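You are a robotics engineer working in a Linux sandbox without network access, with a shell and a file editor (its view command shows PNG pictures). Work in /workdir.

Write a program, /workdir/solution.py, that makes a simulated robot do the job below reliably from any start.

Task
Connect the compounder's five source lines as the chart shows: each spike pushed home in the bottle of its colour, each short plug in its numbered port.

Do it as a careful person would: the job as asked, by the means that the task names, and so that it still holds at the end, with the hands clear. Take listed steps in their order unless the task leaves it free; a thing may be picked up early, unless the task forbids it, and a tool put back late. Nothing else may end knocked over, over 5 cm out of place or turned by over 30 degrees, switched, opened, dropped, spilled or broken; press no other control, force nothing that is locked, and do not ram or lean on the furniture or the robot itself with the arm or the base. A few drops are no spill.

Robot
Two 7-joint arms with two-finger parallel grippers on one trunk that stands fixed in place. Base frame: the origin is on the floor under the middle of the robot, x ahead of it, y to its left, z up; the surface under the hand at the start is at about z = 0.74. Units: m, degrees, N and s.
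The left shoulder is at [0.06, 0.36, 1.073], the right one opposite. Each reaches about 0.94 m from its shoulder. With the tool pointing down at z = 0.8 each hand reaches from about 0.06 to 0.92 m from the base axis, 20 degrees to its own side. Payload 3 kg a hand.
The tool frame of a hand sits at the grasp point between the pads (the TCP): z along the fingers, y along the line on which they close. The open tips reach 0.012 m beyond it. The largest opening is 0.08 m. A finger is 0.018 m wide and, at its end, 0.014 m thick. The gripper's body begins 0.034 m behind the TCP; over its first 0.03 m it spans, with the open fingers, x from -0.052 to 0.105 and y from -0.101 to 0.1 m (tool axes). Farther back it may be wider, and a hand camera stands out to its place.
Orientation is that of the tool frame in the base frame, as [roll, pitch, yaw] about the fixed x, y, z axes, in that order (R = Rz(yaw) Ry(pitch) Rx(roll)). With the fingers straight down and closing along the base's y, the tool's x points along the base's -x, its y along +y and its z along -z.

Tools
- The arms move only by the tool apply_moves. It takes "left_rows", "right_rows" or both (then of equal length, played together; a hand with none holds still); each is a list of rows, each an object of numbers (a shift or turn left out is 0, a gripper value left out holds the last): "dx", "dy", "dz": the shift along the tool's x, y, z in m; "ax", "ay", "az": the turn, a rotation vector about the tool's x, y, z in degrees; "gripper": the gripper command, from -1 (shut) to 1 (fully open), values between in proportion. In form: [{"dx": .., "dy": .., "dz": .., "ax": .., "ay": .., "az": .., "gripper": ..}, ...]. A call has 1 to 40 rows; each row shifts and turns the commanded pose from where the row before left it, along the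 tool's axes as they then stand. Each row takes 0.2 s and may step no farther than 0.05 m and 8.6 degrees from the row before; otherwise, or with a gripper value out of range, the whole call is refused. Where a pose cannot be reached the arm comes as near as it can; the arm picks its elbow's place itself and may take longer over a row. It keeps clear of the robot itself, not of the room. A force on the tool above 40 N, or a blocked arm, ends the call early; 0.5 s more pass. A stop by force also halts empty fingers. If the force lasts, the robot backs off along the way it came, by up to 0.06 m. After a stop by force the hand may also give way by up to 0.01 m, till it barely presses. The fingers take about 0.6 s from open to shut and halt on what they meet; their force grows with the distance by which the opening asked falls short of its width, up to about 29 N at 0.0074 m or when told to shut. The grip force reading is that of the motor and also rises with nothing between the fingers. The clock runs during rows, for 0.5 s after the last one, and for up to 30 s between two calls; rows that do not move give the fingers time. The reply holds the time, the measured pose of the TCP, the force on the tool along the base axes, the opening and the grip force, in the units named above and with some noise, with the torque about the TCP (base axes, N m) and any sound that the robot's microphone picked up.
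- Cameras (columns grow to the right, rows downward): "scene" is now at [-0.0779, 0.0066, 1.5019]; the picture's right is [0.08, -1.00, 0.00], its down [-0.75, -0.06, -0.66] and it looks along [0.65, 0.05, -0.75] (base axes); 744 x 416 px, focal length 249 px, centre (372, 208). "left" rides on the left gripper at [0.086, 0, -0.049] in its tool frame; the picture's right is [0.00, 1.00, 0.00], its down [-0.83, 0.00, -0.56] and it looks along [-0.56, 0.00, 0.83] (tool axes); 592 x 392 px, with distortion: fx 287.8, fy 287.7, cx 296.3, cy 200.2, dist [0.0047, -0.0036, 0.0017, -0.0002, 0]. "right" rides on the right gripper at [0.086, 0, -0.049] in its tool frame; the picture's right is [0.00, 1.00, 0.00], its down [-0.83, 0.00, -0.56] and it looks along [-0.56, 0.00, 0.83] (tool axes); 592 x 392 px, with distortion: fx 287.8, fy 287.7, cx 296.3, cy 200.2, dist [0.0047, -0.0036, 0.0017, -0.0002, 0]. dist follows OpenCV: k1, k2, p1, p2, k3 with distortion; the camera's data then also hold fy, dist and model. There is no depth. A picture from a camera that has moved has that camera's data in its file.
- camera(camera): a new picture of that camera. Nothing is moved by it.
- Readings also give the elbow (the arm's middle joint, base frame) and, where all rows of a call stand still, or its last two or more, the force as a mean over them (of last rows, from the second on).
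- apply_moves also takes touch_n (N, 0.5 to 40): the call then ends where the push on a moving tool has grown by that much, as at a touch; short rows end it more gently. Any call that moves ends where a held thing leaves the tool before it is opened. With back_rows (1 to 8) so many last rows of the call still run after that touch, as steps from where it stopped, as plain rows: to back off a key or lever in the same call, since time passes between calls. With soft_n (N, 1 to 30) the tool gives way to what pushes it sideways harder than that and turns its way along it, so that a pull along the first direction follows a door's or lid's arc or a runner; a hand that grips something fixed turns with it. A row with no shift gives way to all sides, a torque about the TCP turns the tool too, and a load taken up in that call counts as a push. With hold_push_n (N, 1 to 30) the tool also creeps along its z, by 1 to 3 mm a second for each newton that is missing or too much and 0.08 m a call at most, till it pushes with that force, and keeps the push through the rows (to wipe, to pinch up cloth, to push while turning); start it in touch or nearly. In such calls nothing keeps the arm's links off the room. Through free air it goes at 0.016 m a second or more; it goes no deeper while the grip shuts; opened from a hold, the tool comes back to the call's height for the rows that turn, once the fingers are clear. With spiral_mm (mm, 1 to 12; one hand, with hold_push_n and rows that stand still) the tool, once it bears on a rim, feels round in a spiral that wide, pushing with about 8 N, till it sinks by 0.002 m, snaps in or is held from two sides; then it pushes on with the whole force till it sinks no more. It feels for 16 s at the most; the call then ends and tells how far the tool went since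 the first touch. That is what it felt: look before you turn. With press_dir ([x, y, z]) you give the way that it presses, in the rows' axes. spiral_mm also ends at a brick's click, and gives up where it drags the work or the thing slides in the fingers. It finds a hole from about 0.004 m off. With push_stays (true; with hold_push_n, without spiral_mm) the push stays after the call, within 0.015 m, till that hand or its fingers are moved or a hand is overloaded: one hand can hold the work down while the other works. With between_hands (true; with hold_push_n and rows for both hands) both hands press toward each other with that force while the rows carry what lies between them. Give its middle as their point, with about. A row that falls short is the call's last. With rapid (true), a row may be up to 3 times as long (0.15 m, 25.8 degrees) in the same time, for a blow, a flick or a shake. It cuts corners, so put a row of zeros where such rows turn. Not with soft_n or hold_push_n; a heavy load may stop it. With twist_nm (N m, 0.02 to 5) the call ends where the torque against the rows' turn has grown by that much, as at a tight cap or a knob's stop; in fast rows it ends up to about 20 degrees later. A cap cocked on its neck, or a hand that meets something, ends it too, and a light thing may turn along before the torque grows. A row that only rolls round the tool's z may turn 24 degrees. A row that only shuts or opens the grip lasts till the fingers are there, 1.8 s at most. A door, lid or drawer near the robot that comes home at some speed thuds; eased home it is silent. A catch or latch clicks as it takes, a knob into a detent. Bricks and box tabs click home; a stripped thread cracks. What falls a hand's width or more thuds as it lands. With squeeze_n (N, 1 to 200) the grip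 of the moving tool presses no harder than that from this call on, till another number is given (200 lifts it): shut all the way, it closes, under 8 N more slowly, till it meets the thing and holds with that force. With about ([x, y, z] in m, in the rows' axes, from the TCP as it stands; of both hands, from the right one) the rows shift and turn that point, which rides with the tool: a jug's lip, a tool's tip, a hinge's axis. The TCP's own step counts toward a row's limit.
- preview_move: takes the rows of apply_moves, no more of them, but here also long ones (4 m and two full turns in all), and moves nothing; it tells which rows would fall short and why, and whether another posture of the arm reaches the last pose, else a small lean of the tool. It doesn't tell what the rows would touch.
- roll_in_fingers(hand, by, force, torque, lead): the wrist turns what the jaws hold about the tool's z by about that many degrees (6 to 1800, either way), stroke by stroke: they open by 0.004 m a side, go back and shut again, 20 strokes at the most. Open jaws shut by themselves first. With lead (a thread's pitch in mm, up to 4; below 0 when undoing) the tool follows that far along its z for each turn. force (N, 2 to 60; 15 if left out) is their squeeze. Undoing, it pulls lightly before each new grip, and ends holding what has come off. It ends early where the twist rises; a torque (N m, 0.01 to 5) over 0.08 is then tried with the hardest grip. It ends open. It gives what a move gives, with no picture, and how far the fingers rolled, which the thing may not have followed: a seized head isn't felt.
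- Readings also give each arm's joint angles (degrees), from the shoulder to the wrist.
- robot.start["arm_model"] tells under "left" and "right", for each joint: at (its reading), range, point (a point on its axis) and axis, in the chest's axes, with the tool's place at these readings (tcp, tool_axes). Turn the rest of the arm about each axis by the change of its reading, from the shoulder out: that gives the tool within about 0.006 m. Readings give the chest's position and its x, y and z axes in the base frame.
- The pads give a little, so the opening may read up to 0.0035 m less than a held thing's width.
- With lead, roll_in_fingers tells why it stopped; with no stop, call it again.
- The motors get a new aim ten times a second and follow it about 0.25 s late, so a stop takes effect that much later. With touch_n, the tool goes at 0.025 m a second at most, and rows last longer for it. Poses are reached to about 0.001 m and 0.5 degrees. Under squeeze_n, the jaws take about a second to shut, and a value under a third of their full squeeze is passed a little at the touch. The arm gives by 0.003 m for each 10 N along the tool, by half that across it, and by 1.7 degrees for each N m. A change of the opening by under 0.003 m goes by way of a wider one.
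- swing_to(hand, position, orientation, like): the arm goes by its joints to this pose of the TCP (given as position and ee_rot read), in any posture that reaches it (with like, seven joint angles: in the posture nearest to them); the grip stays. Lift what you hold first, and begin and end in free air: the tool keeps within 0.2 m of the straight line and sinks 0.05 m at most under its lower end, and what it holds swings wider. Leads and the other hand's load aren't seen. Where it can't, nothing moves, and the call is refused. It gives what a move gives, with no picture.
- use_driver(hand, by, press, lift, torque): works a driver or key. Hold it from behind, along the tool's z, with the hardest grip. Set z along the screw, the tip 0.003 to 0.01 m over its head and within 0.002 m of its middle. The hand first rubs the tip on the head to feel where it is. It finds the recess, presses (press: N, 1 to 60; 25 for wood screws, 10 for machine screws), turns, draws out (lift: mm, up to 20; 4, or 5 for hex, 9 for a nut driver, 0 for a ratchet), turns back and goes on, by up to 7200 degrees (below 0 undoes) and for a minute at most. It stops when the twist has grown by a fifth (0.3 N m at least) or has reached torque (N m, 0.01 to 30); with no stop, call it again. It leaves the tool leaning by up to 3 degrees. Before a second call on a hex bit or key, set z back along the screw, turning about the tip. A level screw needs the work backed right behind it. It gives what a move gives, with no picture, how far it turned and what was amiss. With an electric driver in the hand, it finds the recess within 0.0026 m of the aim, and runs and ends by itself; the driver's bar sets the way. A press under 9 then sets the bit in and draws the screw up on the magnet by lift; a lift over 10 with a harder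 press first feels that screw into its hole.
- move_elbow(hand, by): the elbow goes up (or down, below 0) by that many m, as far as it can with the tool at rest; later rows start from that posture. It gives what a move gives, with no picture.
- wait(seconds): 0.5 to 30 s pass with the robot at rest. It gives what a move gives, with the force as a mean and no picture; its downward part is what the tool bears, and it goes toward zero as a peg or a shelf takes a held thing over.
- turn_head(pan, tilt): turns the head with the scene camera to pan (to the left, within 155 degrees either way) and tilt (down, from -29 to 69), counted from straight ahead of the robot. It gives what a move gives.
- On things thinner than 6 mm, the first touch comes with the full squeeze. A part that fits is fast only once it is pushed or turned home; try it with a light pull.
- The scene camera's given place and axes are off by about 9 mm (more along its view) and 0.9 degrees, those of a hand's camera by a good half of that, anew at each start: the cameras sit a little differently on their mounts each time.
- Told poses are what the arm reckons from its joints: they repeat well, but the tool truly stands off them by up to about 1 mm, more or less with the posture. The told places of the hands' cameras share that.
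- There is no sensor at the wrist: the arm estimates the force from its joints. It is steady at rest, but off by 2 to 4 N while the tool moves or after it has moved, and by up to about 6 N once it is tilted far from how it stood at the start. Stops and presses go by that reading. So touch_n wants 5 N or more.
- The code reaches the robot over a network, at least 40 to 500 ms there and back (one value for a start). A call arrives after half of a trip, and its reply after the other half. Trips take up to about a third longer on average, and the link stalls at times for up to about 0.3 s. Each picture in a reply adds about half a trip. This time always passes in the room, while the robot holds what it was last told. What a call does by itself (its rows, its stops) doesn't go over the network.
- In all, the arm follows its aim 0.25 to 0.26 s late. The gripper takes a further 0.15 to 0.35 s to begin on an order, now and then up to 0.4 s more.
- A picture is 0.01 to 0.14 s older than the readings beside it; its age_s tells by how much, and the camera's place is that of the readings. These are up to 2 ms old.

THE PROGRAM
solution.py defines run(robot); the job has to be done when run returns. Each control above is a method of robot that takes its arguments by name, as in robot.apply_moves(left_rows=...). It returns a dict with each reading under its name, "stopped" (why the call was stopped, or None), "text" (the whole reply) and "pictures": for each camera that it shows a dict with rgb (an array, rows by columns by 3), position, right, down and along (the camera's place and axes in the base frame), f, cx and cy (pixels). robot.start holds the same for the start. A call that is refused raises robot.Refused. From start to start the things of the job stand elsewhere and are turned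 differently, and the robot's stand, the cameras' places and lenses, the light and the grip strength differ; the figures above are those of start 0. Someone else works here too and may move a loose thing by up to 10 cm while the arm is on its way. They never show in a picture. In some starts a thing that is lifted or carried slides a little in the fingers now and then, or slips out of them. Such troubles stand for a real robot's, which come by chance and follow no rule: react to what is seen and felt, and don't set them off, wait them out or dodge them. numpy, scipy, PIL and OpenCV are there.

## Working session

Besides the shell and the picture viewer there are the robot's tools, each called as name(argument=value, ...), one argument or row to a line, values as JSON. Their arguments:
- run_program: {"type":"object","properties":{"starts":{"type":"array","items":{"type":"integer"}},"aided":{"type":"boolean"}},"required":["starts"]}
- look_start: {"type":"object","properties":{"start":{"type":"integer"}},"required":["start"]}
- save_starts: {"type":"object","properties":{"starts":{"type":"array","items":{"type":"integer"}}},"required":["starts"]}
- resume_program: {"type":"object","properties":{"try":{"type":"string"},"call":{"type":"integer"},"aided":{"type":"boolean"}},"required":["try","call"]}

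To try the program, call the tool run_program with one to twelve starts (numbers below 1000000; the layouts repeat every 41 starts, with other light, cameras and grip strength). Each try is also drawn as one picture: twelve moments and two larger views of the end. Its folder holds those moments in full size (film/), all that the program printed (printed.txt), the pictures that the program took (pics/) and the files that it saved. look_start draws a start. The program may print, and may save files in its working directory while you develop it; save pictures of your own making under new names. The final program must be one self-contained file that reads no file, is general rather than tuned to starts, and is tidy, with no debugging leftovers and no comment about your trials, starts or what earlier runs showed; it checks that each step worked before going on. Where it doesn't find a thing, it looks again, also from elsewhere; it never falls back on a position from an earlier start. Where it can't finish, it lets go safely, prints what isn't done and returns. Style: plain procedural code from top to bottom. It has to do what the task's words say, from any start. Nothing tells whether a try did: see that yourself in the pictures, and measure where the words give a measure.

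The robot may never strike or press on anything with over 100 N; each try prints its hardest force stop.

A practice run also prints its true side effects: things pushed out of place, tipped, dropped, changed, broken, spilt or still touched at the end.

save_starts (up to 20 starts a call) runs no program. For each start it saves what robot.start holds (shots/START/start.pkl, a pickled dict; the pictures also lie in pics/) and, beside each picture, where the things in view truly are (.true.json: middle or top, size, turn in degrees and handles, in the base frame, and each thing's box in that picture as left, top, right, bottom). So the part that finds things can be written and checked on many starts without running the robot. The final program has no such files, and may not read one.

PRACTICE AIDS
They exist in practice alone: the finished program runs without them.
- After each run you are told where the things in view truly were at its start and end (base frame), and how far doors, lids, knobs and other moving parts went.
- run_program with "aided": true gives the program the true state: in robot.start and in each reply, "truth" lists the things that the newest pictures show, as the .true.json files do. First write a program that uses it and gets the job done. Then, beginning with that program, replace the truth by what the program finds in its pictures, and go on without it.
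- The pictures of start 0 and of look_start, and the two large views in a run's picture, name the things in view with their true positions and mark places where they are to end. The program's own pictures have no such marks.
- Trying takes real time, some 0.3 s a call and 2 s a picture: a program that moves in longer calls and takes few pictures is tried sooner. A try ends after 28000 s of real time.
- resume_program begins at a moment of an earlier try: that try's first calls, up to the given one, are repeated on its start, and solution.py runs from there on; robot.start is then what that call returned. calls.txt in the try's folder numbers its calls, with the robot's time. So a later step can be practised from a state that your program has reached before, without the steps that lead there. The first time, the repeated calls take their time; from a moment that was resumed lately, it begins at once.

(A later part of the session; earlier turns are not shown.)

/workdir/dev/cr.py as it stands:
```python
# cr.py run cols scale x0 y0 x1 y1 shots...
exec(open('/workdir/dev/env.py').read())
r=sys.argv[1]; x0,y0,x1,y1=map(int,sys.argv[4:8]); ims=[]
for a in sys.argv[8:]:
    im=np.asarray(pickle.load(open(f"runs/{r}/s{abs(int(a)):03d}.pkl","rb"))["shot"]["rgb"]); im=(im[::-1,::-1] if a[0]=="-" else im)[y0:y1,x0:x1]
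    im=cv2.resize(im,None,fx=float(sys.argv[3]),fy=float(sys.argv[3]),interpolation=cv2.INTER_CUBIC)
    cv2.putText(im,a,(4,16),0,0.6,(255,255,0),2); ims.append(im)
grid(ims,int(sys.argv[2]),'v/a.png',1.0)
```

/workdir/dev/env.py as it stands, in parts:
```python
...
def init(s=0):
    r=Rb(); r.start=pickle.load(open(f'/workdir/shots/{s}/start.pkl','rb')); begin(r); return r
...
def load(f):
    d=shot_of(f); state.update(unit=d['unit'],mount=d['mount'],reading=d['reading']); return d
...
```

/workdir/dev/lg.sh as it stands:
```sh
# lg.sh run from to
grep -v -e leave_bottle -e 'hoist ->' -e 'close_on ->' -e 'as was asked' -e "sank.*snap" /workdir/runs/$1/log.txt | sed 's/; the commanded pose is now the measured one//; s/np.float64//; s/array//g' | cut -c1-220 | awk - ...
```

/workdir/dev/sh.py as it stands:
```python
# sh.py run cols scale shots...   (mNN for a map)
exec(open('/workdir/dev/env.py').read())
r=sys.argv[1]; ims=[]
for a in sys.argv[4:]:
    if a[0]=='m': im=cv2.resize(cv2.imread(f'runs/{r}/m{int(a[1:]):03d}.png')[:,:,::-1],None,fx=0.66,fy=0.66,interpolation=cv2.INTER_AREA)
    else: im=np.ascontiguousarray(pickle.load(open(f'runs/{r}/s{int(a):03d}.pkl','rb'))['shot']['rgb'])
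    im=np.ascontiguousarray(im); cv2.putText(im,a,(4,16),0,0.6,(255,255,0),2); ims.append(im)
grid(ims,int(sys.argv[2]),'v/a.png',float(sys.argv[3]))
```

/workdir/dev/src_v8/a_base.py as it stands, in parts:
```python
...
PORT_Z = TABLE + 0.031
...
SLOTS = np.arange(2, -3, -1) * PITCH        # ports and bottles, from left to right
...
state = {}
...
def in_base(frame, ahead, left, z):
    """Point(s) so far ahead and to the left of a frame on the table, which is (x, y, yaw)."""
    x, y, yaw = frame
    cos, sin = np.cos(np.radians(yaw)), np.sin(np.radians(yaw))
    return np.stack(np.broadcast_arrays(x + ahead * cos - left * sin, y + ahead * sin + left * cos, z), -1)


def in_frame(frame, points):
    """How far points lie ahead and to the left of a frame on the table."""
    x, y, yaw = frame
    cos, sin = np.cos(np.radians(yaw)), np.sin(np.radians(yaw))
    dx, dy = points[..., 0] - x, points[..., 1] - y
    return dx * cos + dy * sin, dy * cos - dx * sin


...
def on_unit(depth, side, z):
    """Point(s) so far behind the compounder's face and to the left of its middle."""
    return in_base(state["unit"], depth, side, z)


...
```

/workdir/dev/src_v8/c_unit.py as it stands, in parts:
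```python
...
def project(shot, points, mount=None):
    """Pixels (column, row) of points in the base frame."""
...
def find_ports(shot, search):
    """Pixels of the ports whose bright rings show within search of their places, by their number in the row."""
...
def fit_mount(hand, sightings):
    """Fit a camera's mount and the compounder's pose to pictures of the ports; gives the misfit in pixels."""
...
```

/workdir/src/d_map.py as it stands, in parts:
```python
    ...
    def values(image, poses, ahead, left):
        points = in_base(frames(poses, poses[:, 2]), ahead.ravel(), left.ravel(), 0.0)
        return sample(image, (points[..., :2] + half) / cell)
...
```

View /workdir/v/a.png

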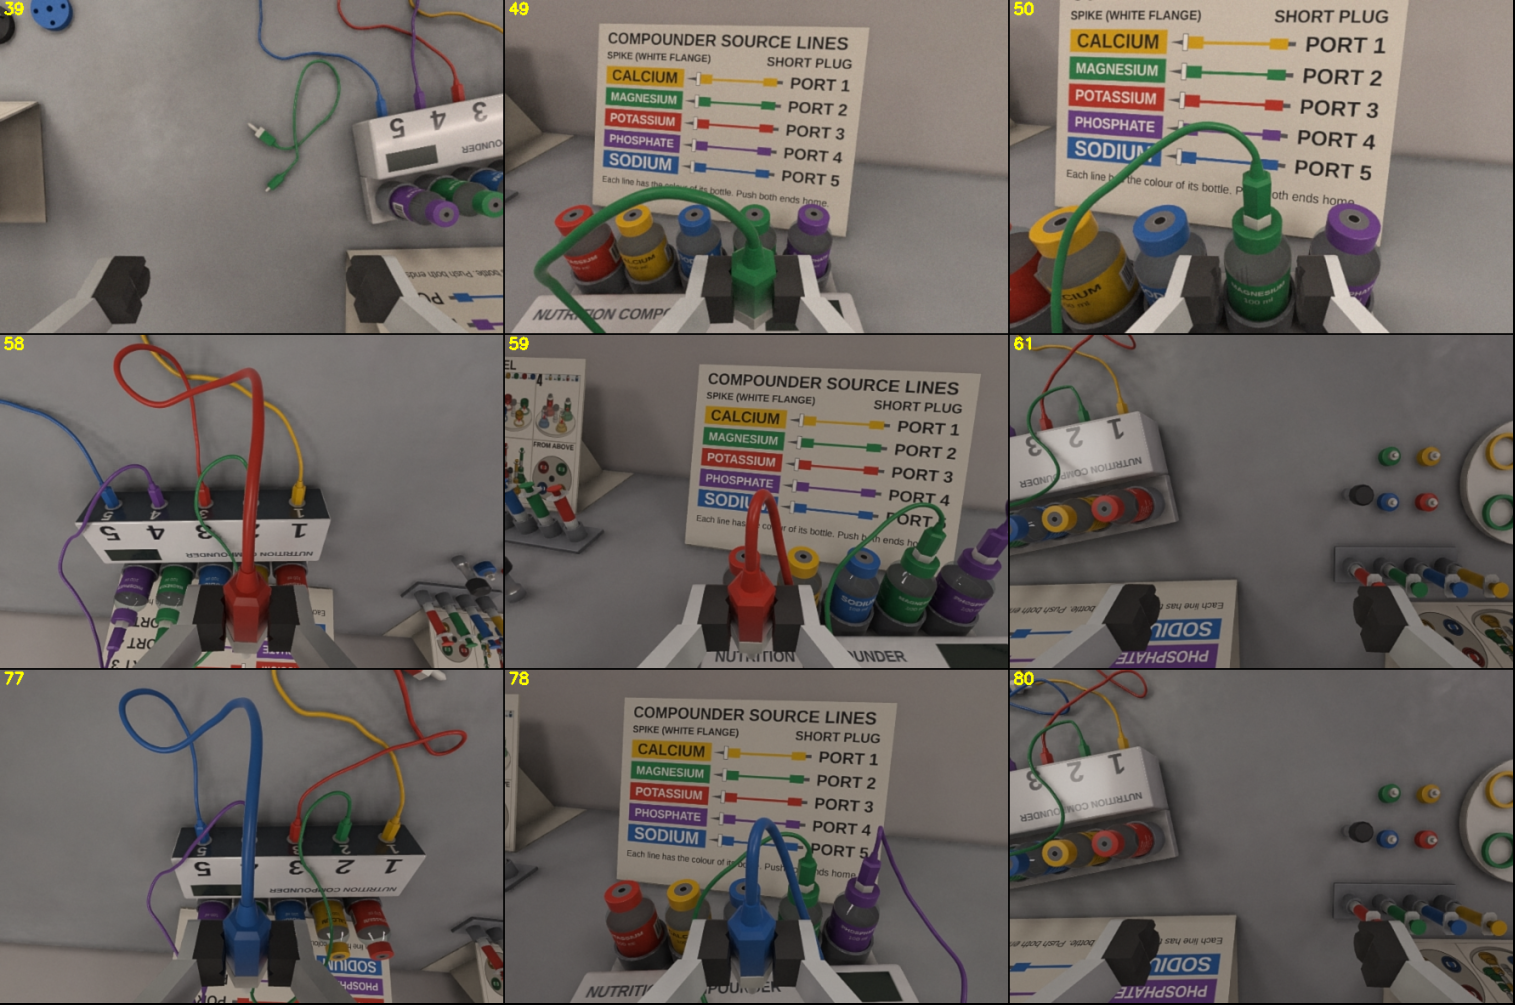

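```bash
cd /workdir; cat dev/env.py | head -40; python - <<'EOF'
exec(open('/workdir/dev/env.py').read())
import gzip
for r in sorted(glob.glob('runs/056*'))+sorted(glob.glob('runs/046*'))+['runs/037_start26']:
    fs=sorted(glob.glob(r+'/d*.pkz'))
    if not fs: continue
    d=pickle.load(gzip.open(fs[0],'rb'))
    u=d['units']; a,l=in_frame(u['right'],u['left'])
    print(r[5:],'L-R %.1f %.1f %.2f'%(a*1e3,l*1e3,u['left'][2]-u['right'][2]),u['right'].round(4),(d['mount']['left']*1e3).round(1),(d['mount']['right']*1e3).round(1))
EOF
```

```text
import glob,pickle,sys,time
exec(''.join(open(f).read() for f in sorted(glob.glob('/workdir/src/*.py'))))
np.set_printoptions(precision=4,suppress=True,linewidth=200)
class Rb: pass
def init(s=0):
    r=Rb(); r.start=pickle.load(open(f'/workdir/shots/{s}/start.pkl','rb')); begin(r); return r
def u8(im): return np.clip(im*125,0,255).astype(np.uint8)
def grid(ims,cols,out,scale=1):
    H=max(i.shape[0] for i in ims);W=max(i.shape[1] for i in ims)
    ims=[np.pad(i,((0,H-i.shape[0]+2),(0,W-i.shape[1]+2),(0,0))) for i in ims]
    while len(ims)%cols: ims.append(ims[0]*0)
    g=np.vstack([np.hstack(ims[i:i+cols]) for i in range(0,len(ims),cols)])
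    cv2.imwrite(out,cv2.resize(g,None,fx=scale,fy=scale,interpolation=cv2.INTER_AREA)[:,:,::-1])
def shot_of(f):
    d=pickle.load(open(f,'rb')); d['shot']=balanced(d['shot']); return d
DEBUG=[]
def load(f):
    d=shot_of(f); state.update(unit=d['unit'],mount=d['mount'],reading=d['reading']); return d
COL=dict(red=(255,0,0),yellow=(255,220,0),green=(0,200,0),blue=(40,90,255),purple=(200,0,255))
def mapview():
    im=np.full(MAP_SHAPE+(3,),150,np.uint8); im[state['marked']]=120; im[state['room']==0]=40; im[~state['on_table']]=(110,80,60)
    for c in HUES: im[state['coloured'][c]]=np.array(COL[c])//2
    px=lambda p:(int(round((p[1]-MAP_ORIGIN[1])/CELL)),int(round((p[0]-MAP_ORIGIN[0])/CELL)))
    for c,l in state['lines'].items():
        im[l['mask']]=COL[c]
    for c,l in state['lines'].items():
        for k,(p,h) in l['ends'].items(): cv2.line(im,px(p),px(p+0.04*toward(h)),(255,255,255) if k=='spike' else (0,0,0),2)
    return im
def survey_offline(s):
    fs=sorted(glob.glob(f'/workdir/runs/017_start{s}/s*.pkl')); new_map(); T={}
    for i in (7,6,14,13):
        d=load(fs[i]); absorb(d['shot']['camera'],d['shot']); T.update({t['name']:t for t in d['truth']})
    find_table_edge(); read_map(); return T
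LAY=(0,1,2,4,5,6,9,10,16,17,18,19)
056_start103 L-R -1.9 -1.5 -0.04 [ 0.6764  0.1374 -1.7665] [-1.6  0.4  9.9  0.3 -8.7 -3.8] [-1.8 -3.3 -1.4  3.3 -4.9 -9.1]
056_start67 L-R 1.0 -2.5 -1.23 [0.5612 0.1202 6.1111] [ 4.4  1.8  2.6 12.2 -9.1 10. ] [ 2.  -0.7  1.5  1.8  4.6  5.6]
056_start75 L-R 0.8 -1.0 0.10 [ 0.5601  0.0164 12.3541] [-9.4  1.1  1.5 -6.9  3.6  3.7] [ 4.4  3.9 -9.7 -5.  -0.3 -3.7]
056_start78 L-R 0.1 0.1 -0.17 [ 0.6154 -0.0012 -2.164 ] [-2.   2.3  3.5 -6.7 -1.   1.9] [ 7.8 -3.7  5.1 -8.4  4.1 -7.4]
056_start80 L-R -1.2 -0.3 0.22 [0.5847 0.1276 8.9429] [ 4.9  2.4 -2.8 -5.9 -6.8  4.1] [-1.6 -4.1  1.6  2.6  2.2 -1.9]
056_start82 L-R -1.0 2.2 -0.10 [ 0.5865  0.0174 10.2288] [ 4.1 -2.6  5.7  5.2  2.  -1.6] [-6.6 -2.4 -1.3 -2.5 -3.3  4.7]
056_start83 L-R -0.2 -0.1 -0.27 [ 0.594  -0.0214 -1.4826] [-0.2 -0.   0.7  1.5  2.   2. ] [ 1.7 -2.1 -6.5 -7.3  9.7  0.1]
056_start85 L-R 0.1 -2.1 -0.01 [ 0.6328 -0.0122 -3.9402] [ 2.2 -7.8  0.4 -3.2 -4.4 -1.3] [-6.5 -2.  -3.6 -6.   5.4 -4.9]
056_start87 L-R -0.2 1.1 0.08 [  0.6215  -0.0519 -12.5005] [-1.4 -0.7 -1.9 -7.9  0.6  2.7] [-1.  -2.5  6.   7.7  4.3  5.1]
056_start91 L-R -0.1 -1.0 -0.13 [ 0.64    0.1382 -4.6774] [ 0.6  0.1  3.  -4.1  4.9 -1.8] [ 1.2 -1.5 -5.3  0.4  6.1  5.3]
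056_start97 L-R 0.2 0.0 -0.15 [0.5663 0.0436 0.4922] [-1.   3.3  9.1 -8.9  8.7 -1.8] [ 0.7 -0.5  6.3 -0.   4.8  1.7]
056_start99 L-R -0.1 -2.0 -0.12 [  0.6181  -0.0508 -14.0173] [-1.1 -2.5 13.6  1.3 -0.6  8.8] [-1.8 -5.7 -2.3 -4.9 -7.7 -7.5]
046_start31 L-R 0.5 0.6 -0.15 [  0.6324   0.0516 -10.2698] [-4.4  1.6  7.1 -2.3 -6.5  4.4] [ 4.6 -5.1  2.8  2.7 -7.4 -7.7]
046_start32 L-R -0.7 -0.2 -0.15 [0.5997 0.1182 2.6361] [  4.8  -1.2   1.6  -4.7   1.1 -10.3] [-0.3 -2.  -4.1  2.8  0.9 -0. ]
046_start33 L-R 0.8 0.5 -0.36 [ 0.6829  0.1338 -5.7631] [-0.1 -4.1  2.7  6.4 -4.2 -6.4] [-2.3 -2.2 -3.7  2.4 -1.3  7.1]
046_start34 L-R -0.2 -0.3 0.08 [ 0.5587  0.0167 12.1195] [ 0.3  4.8 -3.  -6.8 -7.  -3.9] [ 5.4 -3.  -7.6 -0.3  5.8  4.9]
046_start35 L-R 0.6 -1.6 -0.12 [ 0.5882  0.1402 -5.9617] [ 1.1 -1.7  5.8 -3.   1.1  8.1] [ 1.4 -1.  -1.1 -1.8  2.9  4.9]
046_start36 L-R 1.5 0.7 0.14 [ 0.6287 -0.0676  6.538 ] [-2.8  1.3 -2.2 -6.6  6.7  1.7] [ 0.4  0.8 -3.9  1.4 -4.2  1. ]
046_start37 L-R 0.0 0.2 -0.21 [ 0.6137 -0.0022 -1.9286] [ -0.5  -3.4  -0.1 -12.6  -9.    5.1] [-0.6  1.7 -3.2  2.2  8.4  3.8]
046_start38 L-R 0.7 1.3 -0.05 [ 0.6201  0.0958 -9.7693] [-0.7 -5.1  6.6 -7.6 11.6  2.1] [-1.2  1.9  3.   3.3 -6.9  2.9]
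046_start39 L-R 1.1 -0.6 -0.11 [0.5857 0.1264 9.0429] [-1.6 -1.4 -5.8  8.2  7.5 -4. ] [ 0.1 -4.3  6.   7.8  4.9  1.2]
046_start40 L-R 0.6 0.5 0.07 [ 0.618   0.0864 -8.8561] [-6.5 -6.7 -4.3 -4.7  0.8 -2.5] [-2.6  6.4  3.7  6.2  2.1 -6.9]
046_start61 L-R -0.4 -0.7 -0.13 [ 0.5965 -0.0256  9.5994] [-1.1 -2.2 -9.3 -5.1  4.9 -8.1] [ 0.8 -0.3  3.1  0.4  5.2 -8. ]
046_start62 L-R 0.9 0.9 0.12 [ 0.6755  0.1376 -1.8808] [ 1.5 -1.   3.  -4.9  3.9 -6.9] [-3.9  0.9  0.3 -6.6  3.8 -2.2]
```

```bash
cd /workdir; cat > dev/t21.py <<'EOF'
exec(open('/workdir/dev/env.py').read())
init(0)
for r in sys.argv[1:]:
    print(r)
    for hand,ns in (('left',range(2,9)),('right',range(9,16))):
        ds=[load(f'runs/{r}/s{n:03d}.pkl') for n in ns]
        ds=[d for d in ds if d['shot']['camera']==hand]
        state['unit'],state['mount']=ds[5]['unit'],dict(ds[5]['mount'])
        sg=[(d['shot'],find_ports(d['shot'],0.004)) for d in ds[:5]]
        print(hand,state['unit'],(state['mount'][hand]*1e3).round(1),[len(p) for _,p in sg],fit_mount(hand,sg))
        for shot,p in sg:
            print('    ',(project(shot,on_unit(0.0,SLOTS[list(p)],PORT_Z))-list(p.values())).round(1).tolist())
        def misfit(v):
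            e=[project(shot,in_base(v[6:9],0.0,SLOTS[list(p)],PORT_Z+v[9]+v[10]*SLOTS[list(p)]),v[:6])-list(p.values()) for shot,p in sg if p]
            return np.concatenate([np.vstack(e).ravel(),v[:3]/0.015,v[3:6]/0.025,[v[9]/0.01,v[10]/0.05]])
        f=least_squares(misfit,np.r_[state['mount'][hand],state['unit'],0,0],loss='soft_l1',x_scale=[0.001]*8+[0.1,0.001,0.01])
        print('   free tilt',f.x[6:9],(f.x[:6]*1e3).round(1),(f.x[9:]*1e3).round(1),np.sqrt(np.mean(f.fun**2)))
EOF
python dev/t21.py 056_start67 037_start26 056_start75 056_start78
```

```text
056_start67
left [0.5625 0.1178 4.8839] [ 4.4  1.8  2.6 12.2 -9.1 10. ] [5, 5, 5, 5, 5] 0.4272645979453645
     [[0.4, 0.1], [-0.0, -0.2], [0.0, -0.2], [-0.1, -0.3], [-0.2, -0.5]]
     [[-0.3, -0.4], [-0.1, -0.5], [0.0, -0.2], [-0.2, -0.1], [-0.1, -0.1]]
     [[-0.2, 0.6], [0.1, 0.6], [0.4, 0.7], [0.6, 0.7], [1.1, 1.1]]
     [[0.2, 0.7], [0.0, 0.2], [-0.3, -0.2], [-0.2, -0.7], [-0.2, -1.5]]
     [[-0.5, -0.3], [-0.1, -0.0], [-0.1, -0.0], [-0.1, 0.2], [0.1, 0.2]]
   free tilt [0.5625 0.1178 4.8505] [ 4.5 -0.3  4.3 11.1 -9.5  9. ] [-2.6 -2.7] 0.32564650458970407
right [0.5612 0.1202 6.1111] [ 2.  -0.7  1.5  1.8  4.6  5.6] [5, 5, 5, 5, 5] 0.2696160124518834
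     [[-0.0, 0.5], [0.1, 0.3], [0.0, 0.3], [0.2, 0.3], [0.4, 0.3]]
     [[-0.2, 0.5], [-0.2, 0.4], [-0.2, 0.1], [-0.1, 0.1], [-0.0, -0.2]]
     [[0.7, -0.3], [0.3, -0.4], [0.0, -0.4], [0.1, -0.4], [-0.3, -0.1]]
     [[-0.5, -0.5], [-0.3, -0.2], [-0.3, 0.0], [-0.1, 0.2], [0.3, 0.4]]
     [[0.3, -0.2], [0.0, -0.2], [0.1, -0.2], [-0.2, -0.2], [-0.1, -0.3]]
   free tilt [0.5613 0.1201 6.1487] [1.8 1.1 0.1 2.2 5.1 5.2] [2.2 0.3] 0.17453756935599038
037_start26
left [0.5636 0.1218 6.605 ] [-4.2 -6.2 13.3 -1.6 10.3 -4.3] [5, 5, 5, 5, 5] 0.23058170323928054
     [[-0.0, 0.0], [0.1, 0.2], [0.3, -0.0], [0.3, 0.1], [0.1, 0.3]]
     [[-0.0, 0.0], [-0.3, 0.2], [0.1, 0.2], [-0.0, 0.2], [0.1, 0.1]]
     [[-0.1, -0.1], [-0.0, -0.1], [0.0, -0.1], [0.1, -0.1], [0.2, -0.4]]
     [[0.0, 0.2], [0.0, 0.2], [0.0, 0.2], [0.0, 0.2], [-0.1, 0.1]]
     [[-0.2, -0.2], [-0.1, -0.2], [-0.0, -0.2], [-0.2, -0.5], [-0.2, -0.5]]
   free tilt [0.5636 0.1218 6.5869] [-4.3 -5.2 12.5 -1.  10.4 -5.1] [ 1.2 -1.4] 0.19319161980648072
right [0.5628 0.1223 6.6406] [-2.9 -0.5 -3.6 -0.4  0.1 -5.2] [5, 5, 5, 5, 5] 0.13922832018801903
     [[-0.2, 0.2], [0.1, 0.3], [-0.0, 0.2], [0.2, 0.2], [0.2, 0.2]]
     [[-0.1, 0.0], [-0.0, 0.0], [-0.0, 0.0], [-0.0, 0.0], [0.1, 0.2]]
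     [[-0.0, -0.0], [-0.0, 0.0], [0.0, 0.0], [0.0, 0.0], [-0.0, 0.0]]
     [[-0.0, 0.0], [0.0, 0.0], [0.0, 0.0], [0.0, 0.0], [0.0, 0.1]]
     [[-0.1, -0.2], [-0.1, -0.2], [-0.0, -0.4], [0.0, -0.4], [0.1, -0.4]]
   free tilt [0.5628 0.1223 6.6426] [-2.9  0.1 -4.1 -0.1  0.3 -4.8] [0.8 0.3] 0.114580640905557
056_start75
left [ 0.5612  0.0156 12.4536] [-9.4  1.1  1.5 -6.9  3.6  3.7] [5, 5, 5, 5, 5] 0.290321541002458
     [[0.0, 0.5], [-0.1, 0.5], [0.1, 0.5], [0.1, 0.6], [0.2, 0.6]]
     [[-0.3, 0.3], [-0.3, 0.3], [-0.0, -0.1], [0.1, -0.2], [0.2, -0.2]]
     [[0.4, -0.1], [0.1, -0.1], [0.1, -0.0], [0.1, -0.4], [0.1, -0.3]]
     [[0.0, 0.0], [-0.1, 0.2], [0.1, 0.1], [-0.2, 0.1], [0.1, 0.3]]
     [[-0.1, -0.2], [-0.1, -0.4], [-0.3, -0.4], [-0.2, -0.6], [-0.4, -0.6]]
   free tilt [ 0.561   0.0157 12.3975] [-9.2  3.   0.1 -5.8  2.9  1.8] [ 2.2 -4.3] 0.1643223197391141
right [ 0.5601  0.0164 12.3541] [ 4.4  3.9 -9.7 -5.  -0.3 -3.7] [5, 5, 5, 5, 5] 0.14722079501843166
     [[0.0, 0.0], [0.0, 0.2], [0.0, 0.2], [-0.0, 0.2], [0.1, 0.3]]
     [[-0.0, 0.0], [-0.0, 0.0], [-0.0, 0.0], [-0.0, 0.0], [0.2, -0.1]]
     [[0.0, 0.0], [0.0, 0.0], [0.0, 0.0], [0.0, 0.0], [0.1, -0.3]]
     [[0.0, 0.0], [0.0, 0.0], [0.0, 0.0], [0.0, 0.0], [0.0, 0.0]]
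     [[-0.0, 0.0], [-0.0, -0.2], [0.0, -0.2], [-0.3, -0.2], [-0.2, -0.2]]
   free tilt [ 0.5601  0.0164 12.3488] [  4.5   4.3 -10.1  -4.8  -0.5  -4.7] [ 0.6 -1.7] 0.1321503120483121
056_start78
left [ 0.6155 -0.0012 -2.3367] [-2.   2.3  3.5 -6.7 -1.   1.9] [5, 5, 5, 5, 5] 0.23317050464966352
     [[0.0, 0.1], [0.0, 0.3], [0.2, 0.2], [0.2, 0.2], [0.1, 0.3]]
     [[-0.4, 0.4], [-0.3, 0.4], [-0.0, 0.0], [0.0, 0.1], [0.0, 0.1]]
     [[-0.1, -0.4], [0.3, -0.4], [0.4, -0.4], [0.0, 0.0], [-0.2, -0.3]]
     [[-0.2, 0.0], [-0.2, 0.1], [-0.0, 0.2], [-0.1, 0.2], [-0.2, 0.3]]
     [[0.2, -0.2], [0.2, -0.2], [0.3, -0.4], [0.1, -0.4], [-0.1, -0.3]]
   free tilt [ 0.6155 -0.0012 -2.2673] [-2.2  3.9  2.3 -5.7  0.   2.8] [1.9 2. ] 0.1399865422819244
right [ 0.6154 -0.0012 -2.164 ] [ 7.8 -3.7  5.1 -8.4  4.1 -7.4] [5, 5, 5, 5, 5] 0.1516223918698333
     [[0.1, 0.0], [0.1, 0.0], [0.1, 0.0], [0.1, 0.0], [-0.0, 0.2]]
     [[-0.1, -0.1], [-0.0, -0.2], [0.0, 0.0], [-0.0, 0.0], [-0.1, 0.0]]
     [[0.0, 0.1], [0.1, 0.1], [0.1, 0.1], [0.0, 0.0], [-0.0, 0.0]]
     [[-0.2, -0.2], [-0.1, -0.2], [-0.0, -0.2], [0.1, -0.2], [-0.1, 0.1]]
     [[0.1, 0.3], [0.0, 0.2], [-0.0, 0.0], [-0.0, -0.0], [-0.1, -0.0]]
   free tilt [ 0.6154 -0.0012 -2.0976] [ 7.5 -4.   5.2 -8.8  5.7 -7.7] [-0.3  0.8] 0.14582451776395802
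```

```bash
cd /workdir; sh dev/lg.sh 056_start75 300 1500 | grep -v -e closed -e elbow -e check_seats -e survey_table -e tidy_up -e SETBACK -e " route " -e '^ \[' | cut -c1-190 | head -90
```

```text
(32) [318] work_on purple plug
(33) [326]    grasp left [0.4134 0.2201] -158 0.023 
(34) [349]    depth 8.2 [] 0.0134
[357]    pushed purple plug [-0.001   0.0014 -0.0007] ['heard: snap'] 5
(35) (36) [364]    landed [0.011 0.011] -8 graspable
[364] work_on green plug
[364] free_line green
(37) [379]    grasp right [ 0.75   -0.1561] 135 0.032 
[390]    freeing_goal -> (([ 0.606, -0.13 ,  0.743]), ([ 0.6728, -0.3794,  0.784 ]))
[396]    cable_route -> (([ 0.7094, -0.3166,  1.1461]), ([ 0.4218, -0.4213,  0.77  ]), (110.0))
[396] pull_from_under right [ 0.606 -0.13   0.743]
[423]    ! row 16 (right hand): the force on the tool passed its limit at 45 N (the readings are from [] [ 0.6619 -0.1865  1.1744] [0.2, -0.1, -0.6]
[423]   FAIL in pull_from_under Setback the right hand was stopped on its way [ 0.6619 -0.1865  1.1744] [  -7.    13.4   26.6   87.4   -6.3   80.9 -115.3] 0.0022
(38) [439]    housing 0.20 [ 6.2 -5.8] 2.0
[439]    housing 0.99 [ 16.3 -13.6] 6.0
(39) (40) (41) (42) [460] work_on green plug
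[460] shift_line green plug
(43) (44) [487]    grasp right [ 0.7363 -0.2451] 15 0.022 
[497]    cable_route -> (([ 0.6877, -0.3264,  1.2098]), ([ 0.4044, -0.0887,  0.77  ]), (500.0))
(45) (46) [526] work_on green plug
[526] shift_line blue spike
(47) [532]    grasp right [ 0.4483 -0.2361] 60 0.022 
[542]    cable_route -> (([ 0.435 , -0.3087,  0.9029]), ([ 0.4665, -0.2541,  0.77  ]), (420.0))
(48) [554] work_on green plug
[554] shift_line green plug
(49) [562]    grasp right [ 0.4294 -0.1043] 165 0.022 
[572]    cable_route -> (([ 0.585 , -0.3487,  1.2184]), ([ 0.3958, -0.0209,  0.77  ]), (480.0))
(50) [595] work_on green plug
[595] shift_line green plug
(51) [600]    grasp right [ 0.4065 -0.0371] 300 0.022 
[610]    cable_route -> (([ 0.685 , -0.4887,  1.2002]), ([ 0.5049, -0.1767,  0.77  ]), (300.0))
(52) (53) [636] work_on green plug
(54) [649]    grasp right [ 0.5199 -0.2632] -164 0.023 
(55) [679]    depth 7.0 [] 0.0127
[688]    pushed green plug [-0.0016  0.0008  0.001 ] ['heard: snap'] 5
(56) (57) [697]    landed [-0.198 -0.11 ] 117 NOT graspable
[697] work_on blue spike
(58) [712]    grasp left [ 0.452  -0.2892] -108 0.025  risk 0.0
(59) [725]    housing 0.92 [-0.  -0.7] 0.0
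(60) [734]    depth 8.2 [] 0.0153
[734]    pivot 0.0 []
[744]    pushed blue spike [-0.0011 -0.0014  0.0013] ['heard: snap'] 7
(61) [746]    gap blue 0.05
(62) [773] work_on purple spike
(63) [791]    grasp right [0.3194 0.2175] 108 0.025  risk 0.0
(64) [802]    housing 0.87 [-0.8  0. ] 0.0
(65) [811]    depth 5.8 [] 0.0155
[811]    pivot -2.0 []
[836]    !  ['heard: snap'] [ 0.7259 -0.0632  0.8859] [0.9, 0.0, 25.5]
[838]    pushed purple spike [ 0.0009 -0.0002 -0.0004] ['heard: snap'] 23
(66) [840]    gap purple -0.20
(67) [868] work_on yellow spike
(68) [885]    grasp left [ 0.3256 -0.1449] -94 0.025  risk 0.0
(69) [898]    housing 0.88 [0. 0.] 0.0
(70) [906]    depth 8.2 [] 0.0153
[906]    pivot 1.5 []
[919]    pushed yellow spike [-0.002  -0.0008  0.0014] ['heard: snap'] 9
(71) [920]    gap yellow 0.05
(72) [947] work_on red spike
[947] shift_line red spike
(73) [958]    grasp left [ 0.3329 -0.2474] 225 0.022 
[967]    cable_route -> (([ 0.3723, -0.2264,  0.8973]), ([ 0.4162, -0.1896,  0.77  ]), (220.0))
(74) [981] work_on red spike
(75) [989]    grasp left [ 0.3691 -0.2211] -154 0.025  risk 0.0
(76) [1002]    housing 0.91 [-0.7 -0. ] 0.0
(77) [1010]    depth 6.2 [] 0.0153
[1010]    pivot -1.0 []
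[1021]    pushed red spike [ 0.0013 -0.0014  0.0004] ['heard: snap'] 6
(78) [1022]    gap red -0.20
(79) [1049] work_on green spike
[1049] free_line green
[1049] survey_round green
(82) (83) [1072]    grasp right [ 0.5137 -0.0694] 30 0.025 
[1077]   FAIL in free_line Setback a finger came down on something beside the green line [ 0.5135 -0.0687  0.7567] [ 28.8  32.7   3.3 127.   -4.5  20.4   5.7] 0.0251
(84) [1082]    housing 0.95 [0. 0.] 0.0
(87) (88) [1104] work_on green spike
[1104] shift_line green spike
(89) (90) [1123]   FAIL in shift_line Setback the green cable cannot be pinched where it lies [ 0.5152 -0.084   0.8647] [ 19.9  16.9  10.9 131.3  -5.7  31.9   5.2] 0.0272
(91) [1128]    housing 0.95 [-0.8  0. ] 0.0
(92) (93) (94) (95) [1149] work_on green spike
[1149] free_line green
[1149] survey_round green
(96) (97) (98) (99) [1170]    grasp right [ 0.512  -0.0806] 30 0.031 
[1177]   FAIL in free_line Setback a finger came down on something beside the green line [ 0.5125 -0.0805  0.7562] [ 25.9  32.1   4.9 128.4  -6.6  19.5   6.1] 0.0313
(100) [1182]    housing 0.97 [-0.8  0. ] 0.0
(101) (102) (103) (104) [1201] work_on green spike
[1201] free_line green
[1201] survey_round green
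(105) (106) (107) (108) [1221]    grasp right [ 0.5207 -0.0873] 45 0.033 
[1229]   FAIL in free_line Setback a finger came down on something beside the green line [ 0.5209 -0.0867  0.7561] [ 27.   32.4   3.1 127.6  -5.1  20.  -10.5] 0.0331
```

```bash
cd /workdir; python dev/sh.py 056_start75 3 0.85 40 44 45 49 51 54 56 83 99
```

```text
(no output)
```

View /workdir/v/a.png

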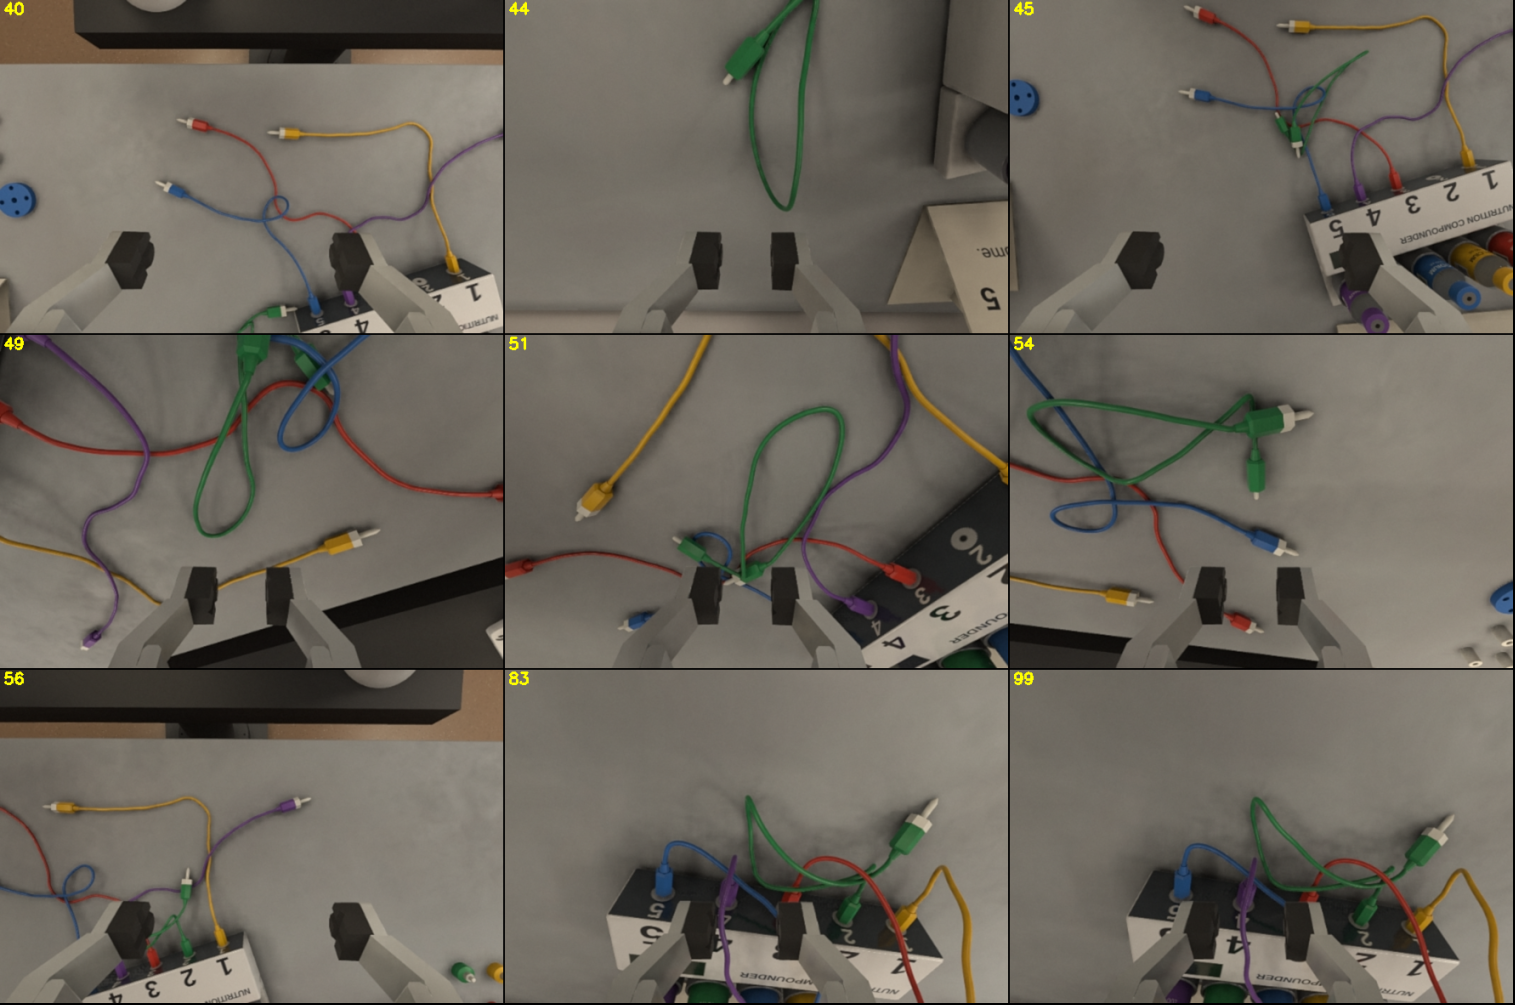

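```bash
cd /workdir; python dev/cr.py 056_start75 2 2.6 200 0 500 200 39 43; cp v/a.png v/b.png; python dev/cr.py 056_start75 2 2.6 292 0 592 200 54 83;  python - <<'EOF'
import cv2,numpy as np
a=cv2.imread('/workdir/v/b.png'); b=cv2.imread('/workdir/v/a.png'); cv2.imwrite('/workdir/v/a.png',np.vstack([a,b]))
EOF
sh dev/lg.sh 056_start97 250 1600 | grep -v -e closed -e elbow -e check_seats -e survey_table -e tidy_up -e SETBACK -e " route " -e '^ \[' -e housing -e depth| cut -c1-150 | head -70
```

```text
[270]    pushed green plug [ 0.001   0.0008 -0.001 ] ['heard: snap'] 5
(29) (30) [281]    landed [-0.087  0.045] 39 NOT graspable
[281] work_on red plug
(31) [289]    grasp right [ 0.6536 -0.2901] 36 0.023 
[322]    pushed red plug [ 0.0006  0.0007 -0.0014] ['heard: snap'] 5
(33) (34) [330]    landed [ 0.003 -0.051] -31 NOT graspable
[330] work_on purple plug
[330] free_line purple
[330] survey_round purple
(37) [353]    grasp left [0.7962 0.229 ] 270 0.05 
[364]    freeing_goal -> (([0.728, 0.166, 0.743]), ([0.6916, 0.3017, 0.784 ]))
[380] work_on purple plug
[380] free_line purple
(40) [386]    grasp left [0.6819 0.2696] 270 0.022 
[396]    freeing_goal -> (([0.692, 0.198, 0.743]), ([0.5522, 0.3153, 0.784 ]))
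[413] work_on purple plug
[413] free_line purple
(43) [418]    grasp left [0.5775 0.2891] 285 0.022 
[428]    freeing_goal -> (([0.654, 0.198, 0.743]), ([0.5328, 0.3424, 0.784 ]))
[442] work_on purple plug
[442] free_line purple
(46) [447]    grasp left [0.5596 0.2808] 270 0.022 
[457]   FAIL in free_line Setback the fingers did not close on the purple line [0.5598 0.2808 0.7541] [  8.5  29.9   0.4 133.5  -0.1  16.3 -81.1] 0.0
(48) (49) (50) (51) [485] work_on purple plug
[485] free_line purple
(52) [498]    grasp left [0.56 0.28] 300 0.022 
[508]   FAIL in free_line Setback the fingers did not close on the purple line [0.5603 0.2795 0.7542] [ 13.7  30.1  -3.6 133.4   5.4  16.5 -54.4] 0.0
(56) (57) [535] work_on purple plug
[535] free_line purple
(58) [546]    grasp left [0.5496 0.2973] 285 0.022 
[556]    freeing_goal -> (([0.58 , 0.198, 0.743]), ([0.4905, 0.3898, 0.784 ]))
[573] work_on purple plug
[573] shift_line purple plug
(61) [581]    grasp left [0.5101 0.2646] 300 0.022 
[592]    cable_route -> (([0.505 , 0.3687, 1.0673]), ([0.3913, 0.1718, 0.77  ]), (-30.0))
(62) [611] work_on purple plug
(63) [616]    grasp left [0.4892 0.3224] 40 0.023 
[649]    pushed purple plug [ 0.0012  0.0008 -0.0011] ['heard: snap'] 5
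(65) (66) [657]    landed [-0.138 -0.007] -66 graspable
[657] work_on purple spike
(67) [672]    grasp right [0.4159 0.2029] 40 0.025  risk 0.0
[692]    pivot 15.5 []
[692]   FAIL in work_on Setback the purple spike has turned in the fingers [ 0.5705 -0.0697  0.9455] [ 109.6   48.1  -68.5  134.  -124.4   41.9    8.6
(71) (72) (73) (74) [750] work_on purple spike
[750] shift_line purple spike
(75) [763]    grasp right [ 0.3752 -0.0804] 105 0.022 
[774]    cable_route -> (([ 0.33, -0.08,  0.93]), ([ 0.42, -0.08,  0.77]), (180.0))
[791]    !  ['heard: thud'] [ 0.3966 -0.0797  1.0538] [-0.2, 0.2, -0.1]
(76) [791] work_on green spike
[791] shift_line green spike
(77) [800]    grasp right [0.2937 0.1774] 105 0.022 
[810]    cable_route -> (([0.2983, 0.1898, 0.9008]), ([0.3088, 0.1299, 0.77  ]), (100.0))
(78) [823] work_on green spike
(79) [830]    grasp right [0.2984 0.1839] 102 0.025  risk 0.0
[849]    pivot -10.0 []
[859]    pushed green spike [-0.0007 -0.0001  0.0025] ['heard: snap'] 6
(82) [860]    gap green 0.80
(83) [887] work_on yellow spike
(84) [907]    grasp left [ 0.2615 -0.0701] -126 0.025  risk 0.0
[929]    pivot 0.5 []
[939]    pushed yellow spike [-0.0008  0.0001  0.002 ] ['heard: snap'] 6
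(87) [940]    gap yellow 0.05
(88) [983] work_on purple spike
(89) [990] shift_line purple spike
(90) (91) (92) [1015]    grasp right [ 0.3746 -0.0666] 75 0.022 
[1024]   FAIL in shift_line Setback the fingers did not close on the purple cable [ 0.3753 -0.0668  0.7533] [ 44.   24.1  -0.9 147.4   0.4   8.7 -32.3
(96) (97) [1052] work_on blue spike
(98) [1062]    grasp left [ 0.378  -0.3393] -86 0.025  risk 0.0
[1081]    pivot -3.5 []
[1090]    pushed blue spike [-0.0006 -0.0003  0.0008] ['heard: snap'] 6
```

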